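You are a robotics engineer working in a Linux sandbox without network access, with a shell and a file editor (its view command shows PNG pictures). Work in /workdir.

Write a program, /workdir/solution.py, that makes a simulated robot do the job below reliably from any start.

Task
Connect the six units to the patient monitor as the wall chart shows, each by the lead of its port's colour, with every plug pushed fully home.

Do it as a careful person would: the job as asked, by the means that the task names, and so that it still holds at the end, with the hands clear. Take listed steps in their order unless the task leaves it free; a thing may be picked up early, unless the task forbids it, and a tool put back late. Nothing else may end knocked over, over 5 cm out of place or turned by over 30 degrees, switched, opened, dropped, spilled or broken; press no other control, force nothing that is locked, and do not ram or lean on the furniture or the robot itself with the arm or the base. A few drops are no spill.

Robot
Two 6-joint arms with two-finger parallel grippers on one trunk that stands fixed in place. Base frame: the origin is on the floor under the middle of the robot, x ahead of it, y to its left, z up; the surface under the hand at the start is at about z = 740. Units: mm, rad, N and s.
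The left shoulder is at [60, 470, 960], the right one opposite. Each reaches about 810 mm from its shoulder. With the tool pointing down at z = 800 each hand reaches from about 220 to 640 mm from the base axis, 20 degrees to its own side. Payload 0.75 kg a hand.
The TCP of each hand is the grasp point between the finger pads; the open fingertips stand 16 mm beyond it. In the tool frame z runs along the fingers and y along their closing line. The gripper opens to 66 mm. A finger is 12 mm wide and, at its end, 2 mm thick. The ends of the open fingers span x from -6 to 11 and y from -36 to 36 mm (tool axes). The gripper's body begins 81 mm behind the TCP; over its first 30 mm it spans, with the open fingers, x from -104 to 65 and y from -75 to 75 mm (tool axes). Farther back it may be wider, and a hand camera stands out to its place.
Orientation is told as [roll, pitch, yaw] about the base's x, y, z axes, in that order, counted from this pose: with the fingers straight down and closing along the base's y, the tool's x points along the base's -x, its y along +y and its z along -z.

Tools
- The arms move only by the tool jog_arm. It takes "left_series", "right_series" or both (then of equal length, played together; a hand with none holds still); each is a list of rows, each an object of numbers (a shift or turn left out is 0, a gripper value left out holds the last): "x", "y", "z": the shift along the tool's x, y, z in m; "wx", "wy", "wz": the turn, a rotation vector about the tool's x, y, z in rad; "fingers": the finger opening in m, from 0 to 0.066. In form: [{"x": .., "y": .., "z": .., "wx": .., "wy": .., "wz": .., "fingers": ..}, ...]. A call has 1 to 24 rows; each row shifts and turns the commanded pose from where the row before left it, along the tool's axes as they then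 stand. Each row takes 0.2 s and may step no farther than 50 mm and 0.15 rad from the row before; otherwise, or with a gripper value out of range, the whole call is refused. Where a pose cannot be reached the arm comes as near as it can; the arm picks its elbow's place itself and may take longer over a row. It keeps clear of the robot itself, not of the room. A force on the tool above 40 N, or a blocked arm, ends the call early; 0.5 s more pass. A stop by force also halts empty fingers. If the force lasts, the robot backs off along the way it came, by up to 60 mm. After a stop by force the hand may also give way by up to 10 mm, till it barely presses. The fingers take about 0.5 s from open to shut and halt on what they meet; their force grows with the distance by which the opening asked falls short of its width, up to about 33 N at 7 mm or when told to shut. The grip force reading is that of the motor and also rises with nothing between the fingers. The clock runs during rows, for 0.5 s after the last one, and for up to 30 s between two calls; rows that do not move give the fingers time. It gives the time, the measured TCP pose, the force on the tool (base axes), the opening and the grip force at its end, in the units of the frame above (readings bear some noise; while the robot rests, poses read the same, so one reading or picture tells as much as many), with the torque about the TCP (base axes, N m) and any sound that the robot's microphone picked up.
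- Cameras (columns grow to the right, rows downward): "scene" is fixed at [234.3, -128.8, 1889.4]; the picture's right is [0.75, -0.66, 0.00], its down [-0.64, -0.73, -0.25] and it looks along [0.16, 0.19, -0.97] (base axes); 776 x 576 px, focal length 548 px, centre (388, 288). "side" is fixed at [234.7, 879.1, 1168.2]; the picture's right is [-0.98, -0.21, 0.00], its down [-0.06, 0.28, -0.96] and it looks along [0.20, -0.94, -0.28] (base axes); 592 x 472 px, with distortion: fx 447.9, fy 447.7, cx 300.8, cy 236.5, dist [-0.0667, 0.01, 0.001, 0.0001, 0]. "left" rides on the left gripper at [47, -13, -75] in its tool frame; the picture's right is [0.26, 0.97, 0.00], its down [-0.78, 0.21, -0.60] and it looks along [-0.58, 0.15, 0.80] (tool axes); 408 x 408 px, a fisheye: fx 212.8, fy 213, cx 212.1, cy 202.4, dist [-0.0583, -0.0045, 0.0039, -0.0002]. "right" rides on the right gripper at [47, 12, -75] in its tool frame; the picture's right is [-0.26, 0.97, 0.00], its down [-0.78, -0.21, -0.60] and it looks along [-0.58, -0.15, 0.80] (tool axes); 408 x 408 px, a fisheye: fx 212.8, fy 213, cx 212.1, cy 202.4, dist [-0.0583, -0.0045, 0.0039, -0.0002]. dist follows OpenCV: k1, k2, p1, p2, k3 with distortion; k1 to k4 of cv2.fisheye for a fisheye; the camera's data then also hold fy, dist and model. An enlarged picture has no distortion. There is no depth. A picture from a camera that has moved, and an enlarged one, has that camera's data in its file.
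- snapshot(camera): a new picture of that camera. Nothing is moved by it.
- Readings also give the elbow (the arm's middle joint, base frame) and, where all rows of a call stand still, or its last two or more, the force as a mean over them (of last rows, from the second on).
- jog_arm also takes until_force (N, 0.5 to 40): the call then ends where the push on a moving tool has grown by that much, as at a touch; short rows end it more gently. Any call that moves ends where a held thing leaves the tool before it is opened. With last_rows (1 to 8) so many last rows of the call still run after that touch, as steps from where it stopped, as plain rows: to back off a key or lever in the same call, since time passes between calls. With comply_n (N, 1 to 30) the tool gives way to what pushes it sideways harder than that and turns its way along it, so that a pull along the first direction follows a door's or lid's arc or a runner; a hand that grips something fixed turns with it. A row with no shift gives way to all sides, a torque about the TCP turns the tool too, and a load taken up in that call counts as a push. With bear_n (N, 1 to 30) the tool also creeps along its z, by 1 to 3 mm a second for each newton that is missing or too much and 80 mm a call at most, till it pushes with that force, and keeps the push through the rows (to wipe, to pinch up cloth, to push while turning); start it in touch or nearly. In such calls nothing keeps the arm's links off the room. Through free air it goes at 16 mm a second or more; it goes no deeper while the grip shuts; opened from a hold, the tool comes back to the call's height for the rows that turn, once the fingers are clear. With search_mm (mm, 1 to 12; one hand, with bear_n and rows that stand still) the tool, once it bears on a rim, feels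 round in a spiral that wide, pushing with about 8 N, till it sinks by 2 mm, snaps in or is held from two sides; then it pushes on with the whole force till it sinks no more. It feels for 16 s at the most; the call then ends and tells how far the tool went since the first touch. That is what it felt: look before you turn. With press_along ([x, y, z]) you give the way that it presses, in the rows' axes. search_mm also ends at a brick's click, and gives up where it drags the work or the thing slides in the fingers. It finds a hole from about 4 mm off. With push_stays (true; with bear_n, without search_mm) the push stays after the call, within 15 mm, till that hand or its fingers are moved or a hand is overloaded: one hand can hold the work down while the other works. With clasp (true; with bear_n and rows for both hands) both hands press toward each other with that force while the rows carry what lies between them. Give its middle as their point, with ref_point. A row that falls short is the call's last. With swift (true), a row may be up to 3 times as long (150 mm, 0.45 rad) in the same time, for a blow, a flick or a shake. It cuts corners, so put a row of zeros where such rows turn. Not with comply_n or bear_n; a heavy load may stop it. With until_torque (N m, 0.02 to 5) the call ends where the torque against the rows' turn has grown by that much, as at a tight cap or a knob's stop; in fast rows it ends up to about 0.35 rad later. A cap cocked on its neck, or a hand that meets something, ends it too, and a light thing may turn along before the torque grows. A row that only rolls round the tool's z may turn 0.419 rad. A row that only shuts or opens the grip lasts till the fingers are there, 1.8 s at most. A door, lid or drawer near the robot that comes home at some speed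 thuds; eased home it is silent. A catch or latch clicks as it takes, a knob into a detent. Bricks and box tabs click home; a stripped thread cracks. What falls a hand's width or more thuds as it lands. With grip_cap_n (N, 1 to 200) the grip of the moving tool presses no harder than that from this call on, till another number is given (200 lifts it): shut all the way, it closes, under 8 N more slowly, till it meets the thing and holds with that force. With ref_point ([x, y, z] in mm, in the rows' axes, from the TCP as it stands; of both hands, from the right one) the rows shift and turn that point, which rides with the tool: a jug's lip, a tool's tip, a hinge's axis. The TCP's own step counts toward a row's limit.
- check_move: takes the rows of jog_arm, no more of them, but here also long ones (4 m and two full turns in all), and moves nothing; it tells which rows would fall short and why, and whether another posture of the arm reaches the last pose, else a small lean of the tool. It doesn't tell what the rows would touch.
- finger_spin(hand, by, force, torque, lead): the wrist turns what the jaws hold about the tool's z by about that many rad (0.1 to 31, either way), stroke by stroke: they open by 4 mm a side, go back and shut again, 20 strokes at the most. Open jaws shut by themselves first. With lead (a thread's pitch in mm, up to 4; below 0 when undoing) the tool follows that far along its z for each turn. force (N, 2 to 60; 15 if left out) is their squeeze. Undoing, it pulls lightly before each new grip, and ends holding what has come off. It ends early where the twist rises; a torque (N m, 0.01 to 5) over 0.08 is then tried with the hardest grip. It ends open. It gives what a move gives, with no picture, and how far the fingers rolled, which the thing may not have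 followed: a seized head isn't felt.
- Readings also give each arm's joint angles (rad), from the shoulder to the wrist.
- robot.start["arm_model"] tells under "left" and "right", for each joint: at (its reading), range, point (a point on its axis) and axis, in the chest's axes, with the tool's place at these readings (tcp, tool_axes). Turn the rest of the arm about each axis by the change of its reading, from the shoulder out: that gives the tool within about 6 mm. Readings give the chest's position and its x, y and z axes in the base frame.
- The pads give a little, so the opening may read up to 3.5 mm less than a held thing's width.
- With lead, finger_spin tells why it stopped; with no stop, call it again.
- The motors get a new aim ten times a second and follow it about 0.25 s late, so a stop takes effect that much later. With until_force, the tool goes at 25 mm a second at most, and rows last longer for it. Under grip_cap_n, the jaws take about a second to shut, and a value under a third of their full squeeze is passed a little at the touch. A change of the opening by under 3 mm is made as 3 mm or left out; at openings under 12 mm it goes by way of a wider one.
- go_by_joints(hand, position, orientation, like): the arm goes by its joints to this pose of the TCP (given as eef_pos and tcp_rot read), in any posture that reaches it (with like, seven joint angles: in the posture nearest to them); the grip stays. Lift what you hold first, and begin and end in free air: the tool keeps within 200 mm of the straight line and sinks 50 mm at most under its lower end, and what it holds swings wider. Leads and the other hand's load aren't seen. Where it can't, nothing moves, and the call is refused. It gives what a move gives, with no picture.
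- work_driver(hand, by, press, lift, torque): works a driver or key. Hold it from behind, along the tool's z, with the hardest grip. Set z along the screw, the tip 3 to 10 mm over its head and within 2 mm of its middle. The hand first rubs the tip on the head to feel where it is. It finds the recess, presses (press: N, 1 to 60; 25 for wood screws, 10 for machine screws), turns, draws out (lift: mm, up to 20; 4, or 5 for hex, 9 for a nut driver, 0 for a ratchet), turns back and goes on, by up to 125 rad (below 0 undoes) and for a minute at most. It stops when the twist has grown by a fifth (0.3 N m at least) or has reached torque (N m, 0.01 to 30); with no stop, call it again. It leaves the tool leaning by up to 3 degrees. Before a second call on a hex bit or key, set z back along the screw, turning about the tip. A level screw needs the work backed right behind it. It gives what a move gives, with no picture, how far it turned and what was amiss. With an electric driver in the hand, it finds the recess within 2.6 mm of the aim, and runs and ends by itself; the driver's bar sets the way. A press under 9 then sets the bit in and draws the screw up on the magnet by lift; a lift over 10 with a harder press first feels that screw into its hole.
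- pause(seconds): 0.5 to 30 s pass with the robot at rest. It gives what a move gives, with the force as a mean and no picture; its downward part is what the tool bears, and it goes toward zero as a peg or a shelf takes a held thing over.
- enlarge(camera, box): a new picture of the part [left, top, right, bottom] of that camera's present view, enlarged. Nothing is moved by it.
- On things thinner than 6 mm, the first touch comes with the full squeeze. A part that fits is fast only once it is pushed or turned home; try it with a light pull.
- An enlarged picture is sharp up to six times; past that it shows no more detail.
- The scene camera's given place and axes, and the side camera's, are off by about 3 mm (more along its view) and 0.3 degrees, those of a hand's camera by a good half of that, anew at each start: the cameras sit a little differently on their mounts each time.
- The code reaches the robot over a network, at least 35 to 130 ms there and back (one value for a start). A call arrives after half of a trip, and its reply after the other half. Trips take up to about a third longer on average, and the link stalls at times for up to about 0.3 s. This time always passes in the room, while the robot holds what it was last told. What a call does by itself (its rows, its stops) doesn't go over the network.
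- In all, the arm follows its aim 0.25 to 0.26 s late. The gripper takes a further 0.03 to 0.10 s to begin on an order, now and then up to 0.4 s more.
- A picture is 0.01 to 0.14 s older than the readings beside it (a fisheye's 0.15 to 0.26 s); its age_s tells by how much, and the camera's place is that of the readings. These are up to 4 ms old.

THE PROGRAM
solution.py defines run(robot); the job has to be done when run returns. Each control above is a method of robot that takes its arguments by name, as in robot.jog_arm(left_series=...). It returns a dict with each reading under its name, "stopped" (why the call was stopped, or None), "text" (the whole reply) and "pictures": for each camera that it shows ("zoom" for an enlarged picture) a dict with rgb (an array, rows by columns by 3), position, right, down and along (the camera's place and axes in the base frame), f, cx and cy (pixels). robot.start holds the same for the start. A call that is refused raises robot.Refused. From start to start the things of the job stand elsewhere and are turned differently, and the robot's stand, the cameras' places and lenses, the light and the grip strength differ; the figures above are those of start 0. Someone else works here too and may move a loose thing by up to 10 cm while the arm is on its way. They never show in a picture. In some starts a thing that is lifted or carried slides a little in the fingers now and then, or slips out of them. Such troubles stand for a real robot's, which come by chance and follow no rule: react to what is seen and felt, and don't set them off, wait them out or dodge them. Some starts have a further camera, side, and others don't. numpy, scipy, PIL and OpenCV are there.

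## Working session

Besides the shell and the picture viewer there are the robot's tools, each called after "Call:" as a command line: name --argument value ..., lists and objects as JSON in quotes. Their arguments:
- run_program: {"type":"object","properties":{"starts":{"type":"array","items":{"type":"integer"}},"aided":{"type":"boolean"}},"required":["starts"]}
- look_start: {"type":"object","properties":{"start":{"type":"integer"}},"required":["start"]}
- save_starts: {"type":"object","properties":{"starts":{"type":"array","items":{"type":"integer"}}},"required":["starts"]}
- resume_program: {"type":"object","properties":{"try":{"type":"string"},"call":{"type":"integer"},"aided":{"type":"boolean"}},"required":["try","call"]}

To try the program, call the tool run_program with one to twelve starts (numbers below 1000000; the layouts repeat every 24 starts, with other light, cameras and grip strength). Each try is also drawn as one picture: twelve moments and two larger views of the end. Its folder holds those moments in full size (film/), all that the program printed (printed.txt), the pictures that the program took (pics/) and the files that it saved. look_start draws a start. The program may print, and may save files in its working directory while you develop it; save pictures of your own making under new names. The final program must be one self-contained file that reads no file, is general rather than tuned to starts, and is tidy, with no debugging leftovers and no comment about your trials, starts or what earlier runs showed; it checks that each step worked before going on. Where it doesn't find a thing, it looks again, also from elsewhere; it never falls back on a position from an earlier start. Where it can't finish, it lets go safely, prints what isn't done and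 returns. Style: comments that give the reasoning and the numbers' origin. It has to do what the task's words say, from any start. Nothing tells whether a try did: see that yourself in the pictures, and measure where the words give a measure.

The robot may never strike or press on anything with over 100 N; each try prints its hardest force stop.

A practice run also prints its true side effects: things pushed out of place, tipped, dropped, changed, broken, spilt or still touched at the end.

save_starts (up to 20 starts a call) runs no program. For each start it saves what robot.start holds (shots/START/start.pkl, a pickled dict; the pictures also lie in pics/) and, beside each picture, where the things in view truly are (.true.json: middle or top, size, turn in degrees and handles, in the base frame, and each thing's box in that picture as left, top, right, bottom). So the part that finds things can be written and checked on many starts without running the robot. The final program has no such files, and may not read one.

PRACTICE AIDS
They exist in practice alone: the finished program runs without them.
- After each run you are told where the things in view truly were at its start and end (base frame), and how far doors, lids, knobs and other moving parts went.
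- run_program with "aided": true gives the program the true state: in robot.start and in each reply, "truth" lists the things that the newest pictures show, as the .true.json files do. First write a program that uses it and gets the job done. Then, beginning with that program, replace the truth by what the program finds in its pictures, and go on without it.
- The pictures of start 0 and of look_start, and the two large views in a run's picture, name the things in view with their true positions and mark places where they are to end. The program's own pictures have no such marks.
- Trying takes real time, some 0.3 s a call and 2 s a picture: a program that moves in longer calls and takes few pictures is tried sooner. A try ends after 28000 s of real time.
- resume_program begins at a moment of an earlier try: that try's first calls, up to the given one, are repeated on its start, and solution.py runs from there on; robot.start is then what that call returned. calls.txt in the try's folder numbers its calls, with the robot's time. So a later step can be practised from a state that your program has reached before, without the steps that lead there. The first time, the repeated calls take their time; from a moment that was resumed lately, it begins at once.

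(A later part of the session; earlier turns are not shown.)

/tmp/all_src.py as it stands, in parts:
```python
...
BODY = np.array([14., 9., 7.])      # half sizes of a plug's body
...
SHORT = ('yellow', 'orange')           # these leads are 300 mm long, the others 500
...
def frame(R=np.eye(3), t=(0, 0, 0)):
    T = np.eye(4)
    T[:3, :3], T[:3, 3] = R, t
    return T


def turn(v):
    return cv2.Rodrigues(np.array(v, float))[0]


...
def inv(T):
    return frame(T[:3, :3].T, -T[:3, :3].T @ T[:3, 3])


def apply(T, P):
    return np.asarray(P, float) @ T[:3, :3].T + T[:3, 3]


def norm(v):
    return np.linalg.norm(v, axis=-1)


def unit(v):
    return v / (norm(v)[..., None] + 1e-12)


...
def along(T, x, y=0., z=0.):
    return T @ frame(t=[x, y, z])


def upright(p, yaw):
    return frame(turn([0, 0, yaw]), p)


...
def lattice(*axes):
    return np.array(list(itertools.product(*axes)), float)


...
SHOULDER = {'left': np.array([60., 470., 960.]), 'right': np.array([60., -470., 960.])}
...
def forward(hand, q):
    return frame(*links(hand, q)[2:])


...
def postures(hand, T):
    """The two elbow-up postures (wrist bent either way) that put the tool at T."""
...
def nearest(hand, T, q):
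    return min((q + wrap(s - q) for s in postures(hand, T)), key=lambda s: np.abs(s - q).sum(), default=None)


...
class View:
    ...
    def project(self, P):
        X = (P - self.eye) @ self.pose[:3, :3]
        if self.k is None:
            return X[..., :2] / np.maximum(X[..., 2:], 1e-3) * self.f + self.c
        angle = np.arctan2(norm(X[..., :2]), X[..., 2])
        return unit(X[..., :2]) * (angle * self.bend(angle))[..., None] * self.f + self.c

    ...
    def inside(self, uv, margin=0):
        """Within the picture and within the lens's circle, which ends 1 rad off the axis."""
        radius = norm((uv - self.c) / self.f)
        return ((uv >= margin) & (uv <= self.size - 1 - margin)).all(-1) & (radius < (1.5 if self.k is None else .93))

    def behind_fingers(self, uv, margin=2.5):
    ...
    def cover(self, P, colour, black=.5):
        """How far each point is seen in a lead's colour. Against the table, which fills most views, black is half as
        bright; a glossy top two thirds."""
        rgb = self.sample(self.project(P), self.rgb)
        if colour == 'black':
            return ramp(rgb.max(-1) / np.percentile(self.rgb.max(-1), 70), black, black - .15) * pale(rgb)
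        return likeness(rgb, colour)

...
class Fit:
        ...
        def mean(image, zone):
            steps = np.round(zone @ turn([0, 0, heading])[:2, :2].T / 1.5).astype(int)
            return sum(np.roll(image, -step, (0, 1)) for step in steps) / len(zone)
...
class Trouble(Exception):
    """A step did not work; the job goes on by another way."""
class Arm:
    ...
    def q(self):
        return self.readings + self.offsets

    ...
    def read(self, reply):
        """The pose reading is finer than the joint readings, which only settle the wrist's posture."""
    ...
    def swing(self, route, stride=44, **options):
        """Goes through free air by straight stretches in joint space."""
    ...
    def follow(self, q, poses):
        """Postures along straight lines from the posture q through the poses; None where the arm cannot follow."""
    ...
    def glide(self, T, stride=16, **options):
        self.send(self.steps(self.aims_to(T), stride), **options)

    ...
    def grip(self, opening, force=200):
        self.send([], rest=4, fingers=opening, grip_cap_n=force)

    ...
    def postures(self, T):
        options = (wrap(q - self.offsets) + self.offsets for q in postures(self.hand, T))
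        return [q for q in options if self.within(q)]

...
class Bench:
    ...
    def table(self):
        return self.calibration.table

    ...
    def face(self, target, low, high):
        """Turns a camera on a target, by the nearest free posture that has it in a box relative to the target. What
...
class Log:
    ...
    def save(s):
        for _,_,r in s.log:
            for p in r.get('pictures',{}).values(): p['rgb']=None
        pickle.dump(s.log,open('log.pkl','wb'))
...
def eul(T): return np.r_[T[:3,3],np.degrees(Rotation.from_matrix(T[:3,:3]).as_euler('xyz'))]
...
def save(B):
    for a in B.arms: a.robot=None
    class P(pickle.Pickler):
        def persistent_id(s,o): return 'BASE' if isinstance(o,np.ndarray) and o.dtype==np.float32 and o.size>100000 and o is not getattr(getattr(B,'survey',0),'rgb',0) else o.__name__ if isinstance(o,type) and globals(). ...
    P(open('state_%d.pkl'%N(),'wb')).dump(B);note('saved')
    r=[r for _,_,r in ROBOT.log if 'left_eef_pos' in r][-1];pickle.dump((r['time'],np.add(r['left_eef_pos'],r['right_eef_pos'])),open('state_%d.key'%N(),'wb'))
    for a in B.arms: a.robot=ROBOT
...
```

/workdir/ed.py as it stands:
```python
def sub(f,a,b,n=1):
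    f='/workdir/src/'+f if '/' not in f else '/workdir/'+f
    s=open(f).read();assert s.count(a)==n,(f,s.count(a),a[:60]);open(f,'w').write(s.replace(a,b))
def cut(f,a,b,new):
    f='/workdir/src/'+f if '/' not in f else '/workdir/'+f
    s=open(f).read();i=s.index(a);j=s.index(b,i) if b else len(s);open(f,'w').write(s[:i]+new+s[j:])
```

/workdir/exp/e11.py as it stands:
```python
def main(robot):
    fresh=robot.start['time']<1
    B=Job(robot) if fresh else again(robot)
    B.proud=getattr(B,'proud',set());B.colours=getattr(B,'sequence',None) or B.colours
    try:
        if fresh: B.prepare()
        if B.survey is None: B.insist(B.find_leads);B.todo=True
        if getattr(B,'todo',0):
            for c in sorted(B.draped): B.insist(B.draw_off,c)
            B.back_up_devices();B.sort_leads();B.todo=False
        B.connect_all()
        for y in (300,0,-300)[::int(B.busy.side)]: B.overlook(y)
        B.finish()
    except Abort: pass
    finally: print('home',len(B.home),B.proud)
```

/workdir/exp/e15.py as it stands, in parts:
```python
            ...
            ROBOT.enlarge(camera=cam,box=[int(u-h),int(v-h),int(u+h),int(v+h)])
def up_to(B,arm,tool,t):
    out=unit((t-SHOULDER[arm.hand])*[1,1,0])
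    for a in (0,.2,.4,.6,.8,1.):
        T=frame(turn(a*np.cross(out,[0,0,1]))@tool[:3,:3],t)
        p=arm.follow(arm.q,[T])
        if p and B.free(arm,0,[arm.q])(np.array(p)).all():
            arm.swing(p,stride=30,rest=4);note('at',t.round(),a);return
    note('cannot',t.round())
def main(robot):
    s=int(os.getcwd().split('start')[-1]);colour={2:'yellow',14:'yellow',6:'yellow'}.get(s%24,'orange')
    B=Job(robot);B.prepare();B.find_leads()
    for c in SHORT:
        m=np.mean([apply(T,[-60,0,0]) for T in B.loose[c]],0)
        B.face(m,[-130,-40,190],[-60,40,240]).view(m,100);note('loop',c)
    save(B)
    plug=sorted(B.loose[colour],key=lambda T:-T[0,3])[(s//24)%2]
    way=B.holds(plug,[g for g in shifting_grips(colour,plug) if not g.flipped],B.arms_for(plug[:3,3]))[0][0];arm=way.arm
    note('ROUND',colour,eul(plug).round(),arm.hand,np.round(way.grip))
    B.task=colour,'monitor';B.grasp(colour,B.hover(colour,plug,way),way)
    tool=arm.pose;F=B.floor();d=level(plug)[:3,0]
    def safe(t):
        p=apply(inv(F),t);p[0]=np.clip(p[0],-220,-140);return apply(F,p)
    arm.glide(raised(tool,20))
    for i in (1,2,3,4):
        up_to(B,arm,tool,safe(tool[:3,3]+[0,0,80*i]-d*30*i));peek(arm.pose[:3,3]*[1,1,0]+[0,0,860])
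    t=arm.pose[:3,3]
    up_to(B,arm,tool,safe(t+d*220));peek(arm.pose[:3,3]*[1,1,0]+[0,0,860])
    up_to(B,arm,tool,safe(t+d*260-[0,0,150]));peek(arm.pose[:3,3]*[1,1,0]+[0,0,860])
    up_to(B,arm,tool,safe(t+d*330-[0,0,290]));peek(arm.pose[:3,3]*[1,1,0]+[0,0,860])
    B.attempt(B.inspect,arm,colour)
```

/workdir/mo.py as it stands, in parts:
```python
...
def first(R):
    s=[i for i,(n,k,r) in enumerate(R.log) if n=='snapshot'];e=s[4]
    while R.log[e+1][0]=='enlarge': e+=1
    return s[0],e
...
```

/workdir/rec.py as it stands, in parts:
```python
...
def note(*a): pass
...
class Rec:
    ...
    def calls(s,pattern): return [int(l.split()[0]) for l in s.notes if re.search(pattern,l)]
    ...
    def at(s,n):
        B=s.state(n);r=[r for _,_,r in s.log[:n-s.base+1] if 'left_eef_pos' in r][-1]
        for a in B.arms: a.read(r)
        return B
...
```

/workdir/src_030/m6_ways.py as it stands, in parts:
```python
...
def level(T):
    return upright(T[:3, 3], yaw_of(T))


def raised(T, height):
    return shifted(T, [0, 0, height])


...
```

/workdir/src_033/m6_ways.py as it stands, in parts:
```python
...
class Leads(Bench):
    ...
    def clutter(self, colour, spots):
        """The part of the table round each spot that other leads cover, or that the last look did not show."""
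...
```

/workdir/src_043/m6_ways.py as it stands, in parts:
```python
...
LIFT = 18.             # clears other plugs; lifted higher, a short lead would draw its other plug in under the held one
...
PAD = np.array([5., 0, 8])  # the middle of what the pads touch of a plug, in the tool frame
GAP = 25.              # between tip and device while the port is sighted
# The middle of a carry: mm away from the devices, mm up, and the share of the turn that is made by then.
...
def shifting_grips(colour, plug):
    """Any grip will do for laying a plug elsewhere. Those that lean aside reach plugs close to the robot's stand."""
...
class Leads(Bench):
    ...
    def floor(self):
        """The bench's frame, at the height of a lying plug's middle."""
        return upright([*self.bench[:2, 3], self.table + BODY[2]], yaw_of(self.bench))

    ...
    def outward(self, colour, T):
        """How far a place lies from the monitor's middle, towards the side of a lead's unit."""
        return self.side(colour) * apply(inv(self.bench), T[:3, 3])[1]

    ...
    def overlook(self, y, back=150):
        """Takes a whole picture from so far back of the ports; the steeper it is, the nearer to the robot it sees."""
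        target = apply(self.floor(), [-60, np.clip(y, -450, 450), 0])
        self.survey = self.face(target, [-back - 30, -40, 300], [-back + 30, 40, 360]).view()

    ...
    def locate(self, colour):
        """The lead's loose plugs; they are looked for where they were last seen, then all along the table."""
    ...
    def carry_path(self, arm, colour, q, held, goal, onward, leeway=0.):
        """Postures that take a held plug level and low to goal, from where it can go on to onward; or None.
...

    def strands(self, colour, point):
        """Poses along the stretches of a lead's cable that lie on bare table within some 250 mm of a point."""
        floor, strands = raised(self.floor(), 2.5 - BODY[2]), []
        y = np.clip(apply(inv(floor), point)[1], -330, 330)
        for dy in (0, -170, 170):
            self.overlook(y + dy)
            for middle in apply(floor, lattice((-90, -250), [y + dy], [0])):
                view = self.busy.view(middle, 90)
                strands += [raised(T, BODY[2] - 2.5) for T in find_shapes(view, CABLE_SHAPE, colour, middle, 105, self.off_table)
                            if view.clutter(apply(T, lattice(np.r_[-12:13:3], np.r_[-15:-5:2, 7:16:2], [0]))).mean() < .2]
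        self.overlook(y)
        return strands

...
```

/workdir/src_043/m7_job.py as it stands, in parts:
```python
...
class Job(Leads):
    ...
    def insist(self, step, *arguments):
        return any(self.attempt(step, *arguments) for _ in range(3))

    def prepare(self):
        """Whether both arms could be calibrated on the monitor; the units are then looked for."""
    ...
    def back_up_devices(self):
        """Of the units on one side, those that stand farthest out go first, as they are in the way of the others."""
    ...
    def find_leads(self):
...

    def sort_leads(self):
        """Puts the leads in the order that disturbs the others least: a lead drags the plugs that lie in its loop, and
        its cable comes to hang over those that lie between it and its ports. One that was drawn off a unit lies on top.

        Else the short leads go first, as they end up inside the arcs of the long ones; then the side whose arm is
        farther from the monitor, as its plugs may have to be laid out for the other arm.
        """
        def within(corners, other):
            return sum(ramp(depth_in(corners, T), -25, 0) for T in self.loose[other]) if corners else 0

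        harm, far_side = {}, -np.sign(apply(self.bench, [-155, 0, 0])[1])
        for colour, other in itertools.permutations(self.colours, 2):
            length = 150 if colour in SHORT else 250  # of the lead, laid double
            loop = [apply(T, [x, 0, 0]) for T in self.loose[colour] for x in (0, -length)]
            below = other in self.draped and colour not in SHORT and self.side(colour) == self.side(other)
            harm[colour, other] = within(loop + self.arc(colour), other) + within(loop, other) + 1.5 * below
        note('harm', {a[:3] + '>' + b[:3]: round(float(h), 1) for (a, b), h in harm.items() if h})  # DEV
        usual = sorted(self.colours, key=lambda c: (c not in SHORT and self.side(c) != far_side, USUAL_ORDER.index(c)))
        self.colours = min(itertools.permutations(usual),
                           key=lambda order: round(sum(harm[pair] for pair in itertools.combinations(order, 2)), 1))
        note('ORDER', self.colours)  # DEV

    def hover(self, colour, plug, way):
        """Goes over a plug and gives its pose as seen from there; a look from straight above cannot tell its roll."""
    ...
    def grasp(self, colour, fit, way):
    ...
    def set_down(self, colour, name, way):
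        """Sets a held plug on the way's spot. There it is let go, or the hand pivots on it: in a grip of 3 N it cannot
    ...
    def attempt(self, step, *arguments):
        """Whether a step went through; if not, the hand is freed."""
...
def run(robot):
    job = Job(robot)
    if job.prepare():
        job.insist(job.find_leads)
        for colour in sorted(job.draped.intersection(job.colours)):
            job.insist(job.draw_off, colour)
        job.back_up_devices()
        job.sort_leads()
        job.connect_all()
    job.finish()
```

```bash
cd /workdir && python3 - <<'E'
from ed import *
sub('m6_ways.py',"GAP = 25.              # between","HANG = 330.            # so far a short lead hangs down from one of its plugs\nGAP = 25.              # between")
sub('m6_ways.py','''    def strands(self, colour, point):''','''    def linked_plugs(self, colour):
        """A short lead's plugs, if another cable lies across it so that they are seen on separate pieces. The one on
        the longer piece, which passes over that cable, comes first."""
        plugs = self.locate(colour)
        middle = np.mean([apply(level(T), [-60, 0, -3]) for T in plugs], 0)
        view = self.face(middle, [-130, -40, 190], [-60, 40, 240]).view(middle, 100)
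        P = middle + lattice(*2 * [np.linspace(-110, 110, 320)], [0]).reshape(320, 320, 3)
        unseen = view.behind_fingers(view.project(P)) | ~view.inside(view.project(P))
        pieces = cv2.connectedComponents(np.uint8((view.cover(P, colour) > .4) | unseen))[1]
        sizes = [(pieces == np.median(pieces[norm((P - T[:3, 3])[..., :2]) < 6])).sum() for T in plugs]
        note('pieces', colour, sizes)  # DEV
        return [plugs[i] for i in np.argsort(sizes)[::-1] if len(set(sizes)) == 2]

    def path_aloft(self, arm, colour, q, held, spot):
        """Postures that lift a plug over its lead's bend until the lead hangs 100 mm clear, and then take it to a spot
        on a quarter circle round the lower plug, so that this tips over where it has touched down; or None. High up,
        the hand has to lean away from its shoulder."""
        start, (held, goal, _) = forward(arm.hand, q) @ held, self.landing(colour, held, spot)
        x, y, _ = apply(inv(self.floor()) @ start, [-100, 0, 0])
        poses = [frame(goal[:3, :3], apply(self.floor(), [np.clip(x, -200, -130), y, HANG + 100])),
                 along(goal, -HANG, 0, HANG + 70)]
        poses += [along(goal, HANG * (np.sin(angle) - 1), 0, (HANG - 30) * np.cos(angle))
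                  for angle in np.linspace(0, np.pi / 2, 7)]
        free = self.free(arm, 15, [q, nearest(arm.hand, goal @ inv(held), q)], 2 * BODY[1])
        for lean in np.array([.4, .8, 1.2]) / HANG:
            turns = [lean * (T - goal)[2, 3] * unit(np.cross(T[:3, 3] - SHOULDER[arm.hand], [0, 0, 1])) for T in poses]
            path = arm.follow(q, [frame(turn(v) @ T[:3, :3], T[:3, 3]) @ inv(held) for v, T in zip(turns, poses)])
            if path and self.free(arm, 15, [q, path[-1]], 2 * BODY[1])(np.array(path)).all():
                return path

    def way_aloft(self, colour, plugs):
        """(plug, way) that lays a short lead out straight along the table, with both plugs on bare places."""
        def cost(spot):
            zones = lattice(np.r_[-24:37:4, 10 - HANG:90 - HANG:5], np.r_[-36:37:4], [-3])
            return 3000 * self.survey.clutter(apply(spot, zones), colour).mean() + abs(self.outward(colour, spot) - 220)

        side = self.side(colour)
        self.overlook(40 * side)
        spots = [self.floor() @ upright([x, side * y, 0], side * np.pi / 2)
                 for x, y in lattice(np.r_[-170:-89:20], np.r_[40:321:20])]
        for plug in plugs:
            holds = self.holds(plug, [grip for grip in shifting_grips(colour, plug) if abs(grip.across) < 21], self.arms)
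            for spot, (way, held, lifted) in itertools.product(sorted(spots, key=cost), holds):
                landing = self.landing(colour, held, spot)
                path = way.arm.postures(spot @ inv(held)) and self.path_aloft(way.arm, colour, lifted, held, spot)
                if path and self.carry_path(way.arm, colour, path[-1], *landing):
                    return plug, way._replace(spot=spot), path
        raise Trouble(f'the {colour} lead cannot be lifted clear')

    def strands(self, colour, point):''')
sub('m6_ways.py','''        free = self.free(arm, 15, [q, nearest(arm.hand, goal @ inv(held), q)], 2 * BODY[1])
''','')
sub('m6_ways.py','"""(plug, way) that lays a short','"""(plug, way, path) that lays a short')
sub('m7_job.py','''    def sort_leads(self):''','''    def lift_clear(self, colour):
        """A short lead that is linked with a long one would drag it across the table. Lifted, it sheds it."""
        save(self)  # DEV
        plugs = self.linked_plugs(colour)
        if plugs:
            plug, way, path = self.way_aloft(colour, plugs)
            note('ROUND', colour, 'aloft', eul(plug).round(), way.arm.hand, np.round(way.grip), eul(way.spot)[[0, 1, 5]].round())  # DEV
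            self.task = colour, 'monitor'
            self.grasp(colour, self.hover(colour, plug, way), way)
            way.arm.glide(raised(way.arm.pose, LIFT))
            way.arm.swing(path, stride=22, rest=3)
            self.set_down(*self.task, way)
            self.attempt(self.locate, colour)

    def sort_leads(self):''')
E
cat > t55.py <<'E'
from rec import *
import time
for s in eval(sys.argv[2]):
    R=Rec('%s_start%d'%(sys.argv[1],s));c={2:'yellow',14:'yellow'}.get(s%24,'orange')
    n=R.calls('saved')[1];B=R.at(n)
    snaps=[i for i,(m,k,r) in enumerate(R.log) if m=='snapshot'][:5]
    B.survey=R.view(snaps[2]);B.overlook=lambda *a:None
    for k in (0,1):
        t=time.time()
        try:
            plug,way,path=B.way_aloft(c,[B.loose[c][k]])
            print(s,c,eul(plug).round(),way.arm.hand,np.round(way.grip),eul(inv(B.floor())@way.spot).round()[:2],len(path),'wrist %.2f'%min(abs(q[4]) for q in path),'step %.2f'%np.abs(np.diff(path,axis=0)).max(),'%.1fs'%(time.time()-t))
        except Trouble as e: print(s,e,'%.1fs'%(time.time()-t))
E
OMP_NUM_THREADS=1 python3 t55.py 044 "[2,9,62,70]"
```

```text
2 yellow [ 287. -160.  746.   -1.   -1.  135.] right [45.  0.  0.  6.] [-110.  180.] 78 wrist 0.71 step 0.05 1.0s
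2 yellow [ 334. -112.  744.    1.    2.  128.] left [20.  1.  0.  6.] [-130.  220.] 74 wrist 0.37 step 0.20 1.3s
9 orange [422. -17. 746.  -1.   1. -64.] right [ 0.  0. 12.  6.] [-110. -200.] 73 wrist 0.48 step 0.06 0.7s
9 the orange lead cannot be lifted clear 0.6s
62 yellow [378. -55. 743.   5.  -1.  79.] left [20.  1.  0.  6.] [-90. 140.] 80 wrist 0.13 step 0.54 0.7sTraceback (most recent call last):
  File "/workdir/t55.py", line 11, in <module>
    plug,way,path=B.way_aloft(c,[B.loose[c][k]])
                                 ~~~~~~~~~~^^^
IndexError: list index out of range
```

```bash
cd /workdir && python3 - <<'E'
from ed import *
cut('m6_ways.py','    def linked_plugs(','    def path_aloft(','''    def linked_plugs(self, colour):
        """A short lead's plugs, if another cable lies across it so that it is seen in pieces, two of them as large as
        a plug (1000 points). The plug on the longer piece, which passes over that cable, comes first."""
        plugs = self.locate(colour)
        middle = np.mean([apply(level(T), [-60, 0, -3]) for T in plugs], 0)
        view = self.face(middle, [-130, -40, 190], [-60, 40, 240]).view(middle, 100)
        P = middle + lattice(*2 * [np.linspace(-110, 110, 320)], [0]).reshape(320, 320, 3)
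        seen = view.inside(view.project(P)) & ~view.behind_fingers(view.project(P))
        lead = seen & (view.cover(P, colour) > .4)
        count, pieces = cv2.connectedComponents(np.uint8(lead | ~seen))
        sizes = np.bincount(pieces[lead], minlength=count)
        note('pieces', colour, sorted(sizes.tolist())[::-1][:4])  # DEV
        plugs = sorted(plugs, key=lambda T: -sizes[pieces[norm((P - T[:3, 3])[..., :2]) < 6]].max())
        return plugs if (sizes > 700).sum() > 1 else []

''')
sub('m6_ways.py','''            if path and self.free(arm, 15, [q, path[-1]], 2 * BODY[1])(np.array(path)).all():
''','''            if (path and min(abs(q[4]) for q in path) > .2
                    and self.free(arm, 15, [q, path[-1]], 2 * BODY[1])(np.array(path)).all()):
''')
sub('m7_job.py','''            job.insist(job.draw_off, colour)
''','''            job.insist(job.draw_off, colour)
        for colour in sorted(set(SHORT).intersection(job.colours)):
            job.insist(job.lift_clear, colour)
''')
sub('exp/e11.py','''            B.back_up_devices()''','''            for c in sorted(SHORT): B.insist(B.lift_clear,c)
            B.back_up_devices()''')
E
python3 - <<'E'
s=open('/workdir/exp/e15.py').read()
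open('/workdir/exp/e16.py','w').write(s[:s.index('def up_to')]+'''def main(robot):
    B=Job(robot);B.prepare();B.find_leads()
    sd=B.set_down
    for c in sorted(SHORT):
        B.insist(B.lift_clear,c)
    save(B)
    for y in (200,-200)[::int(B.busy.side)]: B.overlook(y)
''')
E
sed -i 's/for k in (0,1):/for k in range(len(B.loose[c])):/' t55.py; OMP_NUM_THREADS=1 python3 t55.py 044 "[62,134,70,142]"; python3 build.py common e16
```

```text
62 yellow [378. -55. 743.   5.  -1.  79.] right [45.  0.  0.  6.] [-110.  140.] 80 wrist 0.52 step 0.06 0.8s
134 yellow [378. -55. 743.   2.  -1.  78.] right [45.  0.  0.  6.] [-110.  140.] 80 wrist 0.47 step 0.06 0.7s
134 yellow [312. -38. 741.   2.   0.  85.] right [45.  0.  0.  6.] [-110.  140.] 82 wrist 0.46 step 0.05 0.7s
70 the orange lead cannot be lifted clear 0.6s
70 orange [424. 172. 746.  -3.   3. -58.] left [45.  0.  0.  6.] [-170. -260.] 77 wrist 0.31 step 0.06 0.6s
142 the orange lead cannot be lifted clear 0.6s
142 orange [424. 172. 746.  -4.   1. -59.] left [45.  0.  0.  6.] [-170. -260.] 77 wrist 0.31 step 0.06 0.7s
2508 lines
```

Call:
run_program --starts '[0,2,3,4,6,8,9,62,17,141,70,142]'

```text
start 0: the program ran to its end; ended at 309 s after 141 calls; force stops 0; side effects: none; picture: runs/045_start0/film.png
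truly, at the start (base frame, mm): red lead middle [367.0, 210.0, 743.0]; red plug middle [372.0, 341.0, 747.0], turned -7.0 degrees; red plug middle [417.0, 335.0, 747.0], turned -7.0 degrees; blue lead middle [457.0, 209.0, 744.0]; blue plug middle [462.0, 339.0, 747.0], turned -21.0 degrees; blue plug middle [505.0, 323.0, 747.0], turned -21.0 degrees; yellow lead middle [385.0, 20.0, 743.0]; yellow plug middle [348.0, 116.0, 747.0], turned 8.0 degrees; yellow plug middle [394.0, 123.0, 747.0], turned 8.0 degrees; orange lead middle [486.0, 119.0, 743.0]; orange plug middle [439.0, 27.0, 747.0], turned 166.0 degrees; orange plug middle [483.0, 16.0, 747.0], turned 166.0 degrees; green lead middle [263.0, -135.0, 743.0]; green plug middle [282.0, -263.0, 747.0], turned -161.0 degrees; green plug middle [325.0, -248.0, 747.0], turned -161.0 degrees; black lead middle [415.0, -226.0, 743.0]
truly, at the end (base frame, mm): red lead middle [368.0, 210.0, 743.0]; red plug middle [372.0, 341.0, 747.0], turned -7.0 degrees; red plug middle [417.0, 335.0, 747.0], turned -7.0 degrees; blue lead middle [454.0, 210.0, 744.0]; blue plug middle [462.0, 339.0, 747.0], turned -21.0 degrees; blue plug middle [505.0, 323.0, 747.0], turned -22.0 degrees; yellow lead middle [330.0, 108.0, 746.0]; yellow plug middle [348.0, 5.0, 747.0], turned -175.0 degrees; yellow plug middle [390.0, 177.0, 749.0], turned -13.0 degrees; orange lead middle [396.0, -29.0, 759.0]; orange plug middle [418.0, -113.0, 749.0], turned 166.0 degrees; orange plug middle [478.0, 50.0, 749.0], turned 154.0 degrees; green lead middle [263.0, -135.0, 743.0]; green plug middle [282.0, -263.0, 747.0], turned -161.0 degrees; green plug middle [325.0, -248.0, 747.0], turned -161.0 degrees; black lead middle [415.0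, -226.0, 743.0]
calls 141 real 550 s, in calls 409 s

start 2: the program ran to its end; ended at 249 s after 121 calls; force stops 0; side effects: none; picture: runs/045_start2/film.png
truly, at the start (base frame, mm): red lead middle [306.0, 110.0, 743.0]; red plug middle [221.0, 225.0, 747.0], turned 27.0 degrees; red plug middle [262.0, 246.0, 747.0], turned 27.0 degrees; blue lead middle [335.0, 248.0, 743.0]; blue plug middle [304.0, 372.0, 747.0], turned 4.0 degrees; blue plug middle [350.0, 375.0, 747.0], turned 4.0 degrees; yellow lead middle [370.0, -204.0, 746.0]; yellow plug middle [279.0, -154.0, 747.0], turned 47.0 degrees; yellow plug middle [326.0, -105.0, 747.0], turned 37.0 degrees; orange lead middle [427.0, 49.0, 743.0]; orange plug middle [383.0, -45.0, 747.0], turned 168.0 degrees; orange plug middle [428.0, -54.0, 747.0], turned 168.0 degrees; green lead middle [407.0, -306.0, 744.0]; green plug middle [343.0, -418.0, 747.0], turned 163.0 degrees; green plug middle [390.0, -437.0, 747.0], turned 165.0 degrees; black lead middle [389.0, -240.0, 745.0]
truly, at the end (base frame, mm): red lead middle [306.0, 110.0, 743.0]; red plug middle [221.0, 225.0, 747.0], turned 27.0 degrees; red plug middle [262.0, 246.0, 747.0], turned 27.0 degrees; blue lead middle [335.0, 248.0, 743.0]; blue plug middle [304.0, 372.0, 747.0], turned 4.0 degrees; blue plug middle [350.0, 375.0, 747.0], turned 4.0 degrees; yellow lead middle [427.0, 22.0, 745.0]; yellow plug middle [356.0, -103.0, 747.0], turned 139.0 degrees; yellow plug middle [364.0, 153.0, 747.0], turned 31.0 degrees; orange lead middle [453.0, 35.0, 743.0]; orange plug middle [383.0, -44.0, 747.0], turned 154.0 degrees; orange plug middle [429.0, -63.0, 747.0], turned 146.0 degrees; green lead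 middle [407.0, -306.0, 744.0]; green plug middle [343.0, -418.0, 747.0], turned 162.0 degrees; green plug middle [390.0, -437.0, 747.0], turned 165.0 degrees; black lead middle [388.0, -241.0, 744.0]
calls 121 real 434 s, in calls 325 s

start 3: the program ran to its end; ended at 239 s after 117 calls; force stops 0; side effects: none; picture: runs/045_start3/film.png
truly, at the start (base frame, mm): red lead middle [441.0, 317.0, 743.0]; red plug middle [392.0, 451.0, 747.0], turned 11.0 degrees; red plug middle [437.0, 460.0, 747.0], turned 11.0 degrees; blue lead middle [474.0, 179.0, 751.0]; blue plug middle [409.0, 266.0, 747.0], turned 25.0 degrees; blue plug middle [451.0, 285.0, 747.0], turned 25.0 degrees; yellow lead middle [246.0, -64.0, 743.0]; yellow plug middle [277.0, 34.0, 747.0], turned -30.0 degrees; yellow plug middle [317.0, 11.0, 747.0], turned -30.0 degrees; orange lead middle [406.0, 131.0, 743.0]; orange plug middle [398.0, 28.0, 747.0], turned -171.0 degrees; orange plug middle [443.0, 35.0, 747.0], turned -171.0 degrees; green lead middle [254.0, -237.0, 743.0]; green plug middle [212.0, -360.0, 747.0], turned 171.0 degrees; green plug middle [258.0, -367.0, 747.0], turned 171.0 degrees; black lead middle [409.0, -137.0, 743.0]
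truly, at the end (base frame, mm): red lead middle [441.0, 317.0, 743.0]; red plug middle [392.0, 451.0, 747.0], turned 11.0 degrees; red plug middle [437.0, 460.0, 747.0], turned 11.0 degrees; blue lead middle [473.0, 179.0, 749.0]; blue plug middle [408.0, 265.0, 747.0], turned 22.0 degrees; blue plug middle [451.0, 285.0, 747.0], turned 25.0 degrees; yellow lead middle [246.0, -64.0, 743.0]; yellow plug middle [277.0, 34.0, 747.0], turned -30.0 degrees; yellow plug middle [317.0, 11.0, 747.0], turned -30.0 degrees; orange lead middle [311.0, -94.0, 752.0]; orange plug middle [339.0, -191.0, 749.0], turned 71.0 degrees; orange plug middle [355.0, 16.0, 747.0], turned 162.0 degrees; green lead middle [254.0, -237.0, 743.0]; green plug middle [212.0, -360.0, 747.0], turned 171.0 degrees; green plug middle [258.0, -367.0, 747.0], turned 171.0 degrees; black lead middle [409.0, -137.0, 743.0]
calls 117 real 412 s, in calls 314 s

start 4: the program ran to its end; ended at 176 s after 84 calls; force stops 0; side effects: none; picture: runs/045_start4/film.png
truly, at the start (base frame, mm): red lead middle [429.0, 318.0, 743.0]; red plug middle [407.0, 459.0, 747.0], turned 0.0 degrees; red plug middle [453.0, 458.0, 747.0], turned 0.0 degrees; blue lead middle [470.0, 209.0, 744.0]; blue plug middle [429.0, 323.0, 747.0], turned 22.0 degrees; blue plug middle [472.0, 341.0, 747.0], turned 22.0 degrees; yellow lead middle [273.0, 20.0, 743.0]; yellow plug middle [271.0, 123.0, 747.0], turned -11.0 degrees; yellow plug middle [316.0, 114.0, 747.0], turned -11.0 degrees; orange lead middle [469.0, 138.0, 746.0]; orange plug middle [406.0, 63.0, 747.0], turned 143.0 degrees; orange plug middle [443.0, 36.0, 747.0], turned 143.0 degrees; green lead middle [252.0, -305.0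, 743.0]; green plug middle [210.0, -418.0, 747.0], turned 154.0 degrees; green plug middle [251.0, -438.0, 747.0], turned 154.0 degrees; black lead middle [391.0, -159.0, 743.0]
truly, at the end (base frame, mm): red lead middle [429.0, 318.0, 743.0]; red plug middle [407.0, 459.0, 747.0], turned 0.0 degrees; red plug middle [453.0, 458.0, 747.0], turned 0.0 degrees; blue lead middle [470.0, 209.0, 744.0]; blue plug middle [429.0, 323.0, 747.0], turned 22.0 degrees; blue plug middle [472.0, 341.0, 747.0], turned 22.0 degrees; yellow lead middle [273.0, 20.0, 743.0]; yellow plug middle [271.0, 123.0, 747.0], turned -11.0 degrees; yellow plug middle [316.0, 114.0, 747.0], turned -11.0 degrees; orange lead middle [469.0, 138.0, 746.0]; orange plug middle [406.0, 63.0, 747.0], turned 143.0 degrees; orange plug middle [443.0, 36.0, 747.0], turned 143.0 degrees; green lead middle [252.0, -305.0, 743.0]; green plug middle [210.0, -418.0, 747.0], turned 154.0 degrees; green plug middle [251.0, -438.0, 747.0], turned 154.0 degrees; black lead middle [391.0, -159.0, 743.0]
calls 84 real 294 s, in calls 207 s

start 6: the program ran to its end; ended at 234 s after 123 calls; force stops 0; side effects: none; picture: runs/045_start6/film.png
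truly, at the start (base frame, mm): red lead middle [316.0, 455.0, 743.0]; red plug middle [360.0, 591.0, 747.0], turned -27.0 degrees; red plug middle [401.0, 569.0, 747.0], turned -27.0 degrees; blue lead middle [407.0, 322.0, 744.0]; blue plug middle [356.0, 439.0, 747.0], turned 14.0 degrees; blue plug middle [401.0, 449.0, 747.0], turned 14.0 degrees; yellow lead middle [310.0, -17.0, 745.0]; yellow plug middle [233.0, 62.0, 747.0], turned 33.0 degrees; yellow plug middle [310.0, 89.0, 747.0], turned 15.0 degrees; orange lead middle [407.0, 240.0, 744.0]; orange plug middle [401.0, 136.0, 747.0], turned -172.0 degrees; orange plug middle [447.0, 146.0, 747.0], turned -170.0 degrees; green lead middle [429.0, -294.0, 795.0]; green plug middle [357.0, -374.0, 747.0], turned 155.0 degrees; green plug middle [398.0, -394.0, 747.0], turned 155.0 degrees; black lead middle [306.0, -100.0, 743.0]
truly, at the end (base frame, mm): red lead middle [316.0, 455.0, 743.0]; red plug middle [360.0, 591.0, 747.0], turned -27.0 degrees; red plug middle [401.0, 569.0, 747.0], turned -27.0 degrees; blue lead middle [364.0, 314.0, 743.0]; blue plug middle [347.0, 433.0, 749.0], turned -7.0 degrees; blue plug middle [392.0, 445.0, 747.0], turned -6.0 degrees; yellow lead middle [310.0, -17.0, 745.0]; yellow plug middle [234.0, 62.0, 747.0], turned 33.0 degrees; yellow plug middle [310.0, 89.0, 747.0], turned 15.0 degrees; orange lead middle [375.0, 29.0, 744.0]; orange plug middle [320.0, 166.0, 747.0], turned 29.0 degrees; orange plug middle [310.0, -103.0, 747.0], turned 145.0 degrees; green lead middle [429.0, -294.0, 795.0]; green plug middle [357.0, -374.0, 747.0], turned 155.0 degrees; green plug middle [398.0, -394.0, 747.0], turned 155.0 degrees; black lead middle [306.0, -100.0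, 743.0]
calls 123 real 415 s, in calls 320 s

start 8: the program ran to its end; ended at 178 s after 87 calls; force stops 0; side effects: none; picture: runs/045_start8/film.png
truly, at the start (base frame, mm): red lead middle [319.0, 350.0, 743.0]; red plug middle [263.0, 481.0, 747.0], turned 14.0 degrees; red plug middle [308.0, 492.0, 747.0], turned 14.0 degrees; blue lead middle [436.0, 211.0, 743.0]; blue plug middle [372.0, 321.0, 747.0], turned 20.0 degrees; blue plug middle [415.0, 337.0, 747.0], turned 20.0 degrees; yellow lead middle [377.0, -96.0, 743.0]; yellow plug middle [299.0, -28.0, 747.0], turned 36.0 degrees; yellow plug middle [336.0, -1.0, 747.0], turned 36.0 degrees; orange lead middle [476.0, 124.0, 745.0]; orange plug middle [419.0, 41.0, 747.0], turned 152.0 degrees; orange plug middle [459.0, 20.0, 747.0], turned 152.0 degrees; green lead middle [327.0, -215.0, 743.0]; green plug middle [324.0, -345.0, 747.0], turned -171.0 degrees; green plug middle [370.0, -337.0, 747.0], turned -171.0 degrees; black lead middle [511.0, -160.0, 787.0]
truly, at the end (base frame, mm): red lead middle [319.0, 350.0, 743.0]; red plug middle [263.0, 481.0, 747.0], turned 14.0 degrees; red plug middle [308.0, 492.0, 747.0], turned 14.0 degrees; blue lead middle [436.0, 211.0, 743.0]; blue plug middle [372.0, 321.0, 747.0], turned 20.0 degrees; blue plug middle [415.0, 337.0, 747.0], turned 20.0 degrees; yellow lead middle [377.0, -96.0, 743.0]; yellow plug middle [299.0, -28.0, 747.0], turned 36.0 degrees; yellow plug middle [336.0, -1.0, 747.0], turned 36.0 degrees; orange lead middle [476.0, 124.0, 745.0]; orange plug middle [419.0, 41.0, 747.0], turned 152.0 degrees; orange plug middle [459.0, 20.0, 747.0], turned 152.0 degrees; green lead middle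 [327.0, -215.0, 743.0]; green plug middle [324.0, -345.0, 747.0], turned -171.0 degrees; green plug middle [370.0, -337.0, 747.0], turned -171.0 degrees; black lead middle [511.0, -160.0, 787.0]
calls 87 real 308 s, in calls 202 s

start 9: the program ran to its end; ended at 275 s after 122 calls; force stops 0; side effects: none; picture: runs/045_start9/film.png
truly, at the start (base frame, mm): red lead middle [293.0, 111.0, 743.0]; red plug middle [212.0, 201.0, 747.0], turned 16.0 degrees; red plug middle [256.0, 213.0, 747.0], turned 16.0 degrees; blue lead middle [347.0, 138.0, 773.0]; blue plug middle [312.0, 239.0, 747.0], turned 0.0 degrees; blue plug middle [358.0, 239.0, 747.0], turned 0.0 degrees; yellow lead middle [320.0, -78.0, 743.0]; yellow plug middle [274.0, 14.0, 747.0], turned 14.0 degrees; yellow plug middle [319.0, 25.0, 747.0], turned 14.0 degrees; orange lead middle [398.0, 74.0, 744.0]; orange plug middle [421.0, -27.0, 747.0], turned -154.0 degrees; orange plug middle [462.0, -7.0, 747.0], turned -154.0 degrees; green lead middle [371.0, -320.0, 743.0]; green plug middle [366.0, -450.0, 747.0], turned -172.0 degrees; green plug middle [412.0, -443.0, 747.0], turned -172.0 degrees; black lead middle [463.0, -177.0, 743.0]
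truly, at the end (base frame, mm): red lead middle [293.0, 111.0, 743.0]; red plug middle [212.0, 201.0, 747.0], turned 16.0 degrees; red plug middle [256.0, 213.0, 747.0], turned 16.0 degrees; blue lead middle [324.0, 122.0, 772.0]; blue plug middle [313.0, 237.0, 747.0], turned -10.0 degrees; blue plug middle [357.0, 211.0, 747.0], turned -13.0 degrees; yellow lead middle [320.0, -78.0, 743.0]; yellow plug middle [274.0, 14.0, 747.0], turned 14.0 degrees; yellow plug middle [319.0, 25.0, 747.0], turned 14.0 degrees; orange lead middle [436.0, 28.0, 744.0]; orange plug middle [358.0, 163.0, 752.0], turned 28.0 degrees; orange plug middle [429.0, -126.0, 747.0], turned 171.0 degrees; green lead middle [371.0, -320.0, 743.0]; green plug middle [366.0, -450.0, 747.0], turned -172.0 degrees; green plug middle [412.0, -443.0, 747.0], turned -172.0 degrees; black lead middle [463.0, -177.0, 743.0]
calls 122 real 443 s, in calls 349 s

start 62: the program ran to its end; ended at 256 s after 120 calls; force stops 0; side effects: none; picture: runs/045_start62/film.png
truly, at the start (base frame, mm): red lead middle [248.0, 255.0, 743.0]; red plug middle [248.0, 398.0, 747.0], turned -9.0 degrees; red plug middle [294.0, 390.0, 747.0], turned -9.0 degrees; blue lead middle [449.0, 233.0, 743.0]; blue plug middle [384.0, 343.0, 747.0], turned 20.0 degrees; blue plug middle [427.0, 359.0, 747.0], turned 20.0 degrees; yellow lead middle [333.0, -136.0, 744.0]; yellow plug middle [318.0, -28.0, 747.0], turned -5.0 degrees; yellow plug middle [384.0, -47.0, 747.0], turned -12.0 degrees; orange lead middle [430.0, -3.0, 743.0]; orange plug middle [438.0, -106.0, 747.0], turned -162.0 degrees; orange plug middle [482.0, -92.0, 747.0], turned -162.0 degrees; green lead middle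 [351.0, -186.0, 745.0]; green plug middle [362.0, -308.0, 747.0], turned -153.0 degrees; green plug middle [403.0, -310.0, 747.0], turned -171.0 degrees; black lead middle [444.0, -237.0, 745.0]
truly, at the end (base frame, mm): red lead middle [248.0, 255.0, 743.0]; red plug middle [248.0, 398.0, 747.0], turned -9.0 degrees; red plug middle [294.0, 390.0, 747.0], turned -9.0 degrees; blue lead middle [449.0, 233.0, 743.0]; blue plug middle [384.0, 343.0, 747.0], turned 20.0 degrees; blue plug middle [427.0, 359.0, 747.0], turned 20.0 degrees; yellow lead middle [317.0, 49.0, 752.0]; yellow plug middle [318.0, 153.0, 749.0], turned 27.0 degrees; yellow plug middle [370.0, -63.0, 747.0], turned 20.0 degrees; orange lead middle [429.0, -3.0, 743.0]; orange plug middle [439.0, -106.0, 747.0], turned -159.0 degrees; orange plug middle [482.0, -92.0, 747.0], turned -162.0 degrees; green lead middle [371.0, -179.0, 744.0]; green plug middle [364.0, -306.0, 747.0], turned -175.0 degrees; green plug middle [405.0, -307.0, 747.0], turned -175.0 degrees; black lead middle [448.0, -235.0, 744.0]
calls 120 real 465 s, in calls 325 s

start 17: the program ran to its end; ended at 315 s after 153 calls; force stops 0; side effects: none; picture: runs/045_start17/film.png
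truly, at the start (base frame, mm): red lead middle [413.0, 241.0, 743.0]; red plug middle [456.0, 377.0, 747.0], turned -27.0 degrees; red plug middle [497.0, 356.0, 747.0], turned -27.0 degrees; blue lead middle [465.0, 26.0, 746.0]; blue plug middle [473.0, 149.0, 747.0], turned -10.0 degrees; blue plug middle [519.0, 142.0, 747.0], turned -10.0 degrees; yellow lead middle [328.0, -243.0, 743.0]; yellow plug middle [274.0, -155.0, 747.0], turned 19.0 degrees; yellow plug middle [318.0, -140.0, 747.0], turned 19.0 degrees; orange lead middle [460.0, 19.0, 743.0]; orange plug middle [413.0, -73.0, 747.0], turned 166.0 degrees; orange plug middle [457.0, -84.0, 747.0], turned 166.0 degrees; green lead middle [438.0, -519.0, 790.0]; green plug middle [352.0, -582.0, 747.0], turned 144.0 degrees; green plug middle [390.0, -609.0, 747.0], turned 144.0 degrees; black lead middle [392.0, -303.0, 743.0]
truly, at the end (base frame, mm): red lead middle [413.0, 241.0, 743.0]; red plug middle [456.0, 377.0, 747.0], turned -27.0 degrees; red plug middle [497.0, 356.0, 747.0], turned -27.0 degrees; blue lead middle [303.0, 119.0, 742.0]; blue plug middle [386.0, 22.0, 747.0], turned 53.0 degrees; blue plug middle [440.0, 105.0, 749.0], turned 70.0 degrees; yellow lead middle [365.0, -60.0, 749.0]; yellow plug middle [397.0, 91.0, 752.0], turned -8.0 degrees; yellow plug middle [429.0, -197.0, 750.0], turned -147.0 degrees; orange lead middle [277.0, -211.0, 751.0]; orange plug middle [352.0, -272.0, 747.0], turned 49.0 degrees; orange plug middle [375.0, -212.0, 747.0], turned 96.0 degrees; green lead middle [438.0, -519.0, 790.0]; green plug middle [352.0, -582.0, 747.0], turned 144.0 degrees; green plug middle [390.0, -609.0, 747.0], turned 144.0 degrees; black lead middle [392.0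, -303.0, 743.0]
86 the right arm cannot follow a line
calls 153 real 563 s, in calls 433 s

start 141: the program ran to its end; ended at 183 s after 88 calls; force stops 0; side effects: none; picture: runs/045_start141/film.png
truly, at the start (base frame, mm): red lead middle [315.0, 138.0, 743.0]; red plug middle [247.0, 263.0, 747.0], turned 5.0 degrees; red plug middle [292.0, 267.0, 747.0], turned 5.0 degrees; blue lead middle [398.0, 162.0, 743.0]; blue plug middle [374.0, 288.0, 747.0], turned 1.0 degrees; blue plug middle [420.0, 288.0, 747.0], turned 1.0 degrees; yellow lead middle [319.0, -65.0, 743.0]; yellow plug middle [302.0, 37.0, 747.0], turned -3.0 degrees; yellow plug middle [348.0, 34.0, 747.0], turned -3.0 degrees; orange lead middle [412.0, 33.0, 745.0]; orange plug middle [416.0, -70.0, 747.0], turned -165.0 degrees; orange plug middle [460.0, -58.0, 747.0], turned -165.0 degrees; green lead middle [327.0, -304.0, 743.0]; green plug middle [361.0, -429.0, 747.0], turned -154.0 degrees; green plug middle [403.0, -409.0, 747.0], turned -154.0 degrees; black lead middle [464.0, -168.0, 743.0]
truly, at the end (base frame, mm): red lead middle [315.0, 138.0, 743.0]; red plug middle [247.0, 263.0, 747.0], turned 5.0 degrees; red plug middle [292.0, 267.0, 747.0], turned 5.0 degrees; blue lead middle [398.0, 162.0, 743.0]; blue plug middle [374.0, 288.0, 747.0], turned 1.0 degrees; blue plug middle [420.0, 288.0, 747.0], turned 1.0 degrees; yellow lead middle [319.0, -65.0, 743.0]; yellow plug middle [302.0, 37.0, 747.0], turned -3.0 degrees; yellow plug middle [348.0, 34.0, 747.0], turned -3.0 degrees; orange lead middle [412.0, 33.0, 745.0]; orange plug middle [416.0, -70.0, 747.0], turned -165.0 degrees; orange plug middle [460.0, -58.0, 747.0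], turned -165.0 degrees; green lead middle [327.0, -304.0, 743.0]; green plug middle [361.0, -429.0, 747.0], turned -154.0 degrees; green plug middle [403.0, -409.0, 747.0], turned -154.0 degrees; black lead middle [464.0, -168.0, 743.0]
calls 88 real 324 s, in calls 215 s

start 70: the program ran to its end; ended at 275 s after 135 calls; force stops 0; side effects: none; picture: runs/045_start70/film.png
truly, at the start (base frame, mm): red lead middle [357.0, 277.0, 744.0]; red plug middle [253.0, 376.0, 747.0], turned 37.0 degrees; red plug middle [290.0, 401.0, 747.0], turned 33.0 degrees; blue lead middle [368.0, 415.0, 743.0]; blue plug middle [319.0, 533.0, 747.0], turned 12.0 degrees; blue plug middle [364.0, 543.0, 747.0], turned 12.0 degrees; yellow lead middle [326.0, 105.0, 743.0]; yellow plug middle [317.0, 208.0, 747.0], turned -8.0 degrees; yellow plug middle [363.0, 201.0, 747.0], turned -8.0 degrees; orange lead middle [399.0, 263.0, 743.0]; orange plug middle [430.0, 166.0, 747.0], turned -149.0 degrees; orange plug middle [471.0, 188.0, 747.0], turned -148.0 degrees; green lead middle [375.0, -13.0, 743.0]; green plug middle [357.0, -142.0, 747.0], turned -178.0 degrees; green plug middle [403.0, -140.0, 747.0], turned -178.0 degrees; black lead middle [437.0, -123.0, 743.0]
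truly, at the end (base frame, mm): red lead middle [360.0, 282.0, 743.0]; red plug middle [253.0, 376.0, 747.0], turned 37.0 degrees; red plug middle [289.0, 406.0, 747.0], turned 43.0 degrees; blue lead middle [375.0, 416.0, 743.0]; blue plug middle [323.0, 533.0, 747.0], turned 23.0 degrees; blue plug middle [364.0, 543.0, 747.0], turned 12.0 degrees; yellow lead middle [429.0, 318.0, 746.0]; yellow plug middle [377.0, 191.0, 750.0], turned 143.0 degrees; yellow plug middle [339.0, 424.0, 749.0], turned 44.0 degrees; orange lead middle [323.0, 101.0, 745.0]; orange plug middle [413.0, -12.0, 748.0], turned -132.0 degrees; orange plug middle [367.0, 237.0, 751.0], turned -29.0 degrees; green lead middle [369.0, -15.0, 743.0]; green plug middle [357.0, -142.0, 747.0], turned -178.0 degrees; green plug middle [402.0, -141.0, 747.0], turned -167.0 degrees; black lead middle [437.0, -123.0, 743.0]
calls 135 real 515 s, in calls 392 s

start 142: the program ran to its end; ended at 227 s after 111 calls; force stops 0; side effects: none; picture: runs/045_start142/film.png
truly, at the start (base frame, mm): red lead middle [357.0, 277.0, 744.0]; red plug middle [253.0, 376.0, 747.0], turned 37.0 degrees; red plug middle [290.0, 401.0, 747.0], turned 33.0 degrees; blue lead middle [368.0, 415.0, 743.0]; blue plug middle [319.0, 533.0, 747.0], turned 12.0 degrees; blue plug middle [364.0, 543.0, 747.0], turned 12.0 degrees; yellow lead middle [326.0, 105.0, 743.0]; yellow plug middle [317.0, 208.0, 747.0], turned -8.0 degrees; yellow plug middle [363.0, 201.0, 747.0], turned -8.0 degrees; orange lead middle [399.0, 263.0, 743.0]; orange plug middle [430.0, 166.0, 747.0], turned -149.0 degrees; orange plug middle [471.0, 188.0, 747.0], turned -148.0 degrees; green lead middle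 [375.0, -13.0, 743.0]; green plug middle [357.0, -142.0, 747.0], turned -178.0 degrees; green plug middle [403.0, -140.0, 747.0], turned -178.0 degrees; black lead middle [437.0, -123.0, 743.0]
truly, at the end (base frame, mm): red lead middle [361.0, 283.0, 743.0]; red plug middle [254.0, 376.0, 747.0], turned 37.0 degrees; red plug middle [288.0, 405.0, 747.0], turned 43.0 degrees; blue lead middle [368.0, 415.0, 743.0]; blue plug middle [319.0, 533.0, 747.0], turned 12.0 degrees; blue plug middle [364.0, 543.0, 747.0], turned 12.0 degrees; yellow lead middle [324.0, 105.0, 743.0]; yellow plug middle [317.0, 208.0, 747.0], turned -8.0 degrees; yellow plug middle [351.0, 203.0, 747.0], turned -1.0 degrees; orange lead middle [339.0, 119.0, 753.0]; orange plug middle [405.0, -21.0, 751.0], turned -150.0 degrees; orange plug middle [341.0, 273.0, 753.0], turned 23.0 degrees; green lead middle [375.0, -13.0, 743.0]; green plug middle [357.0, -142.0, 747.0], turned -178.0 degrees; green plug middle [403.0, -140.0, 747.0], turned -178.0 degrees; black lead middle [437.0, -123.0, 743.0]
calls 111 real 425 s, in calls 315 s
```

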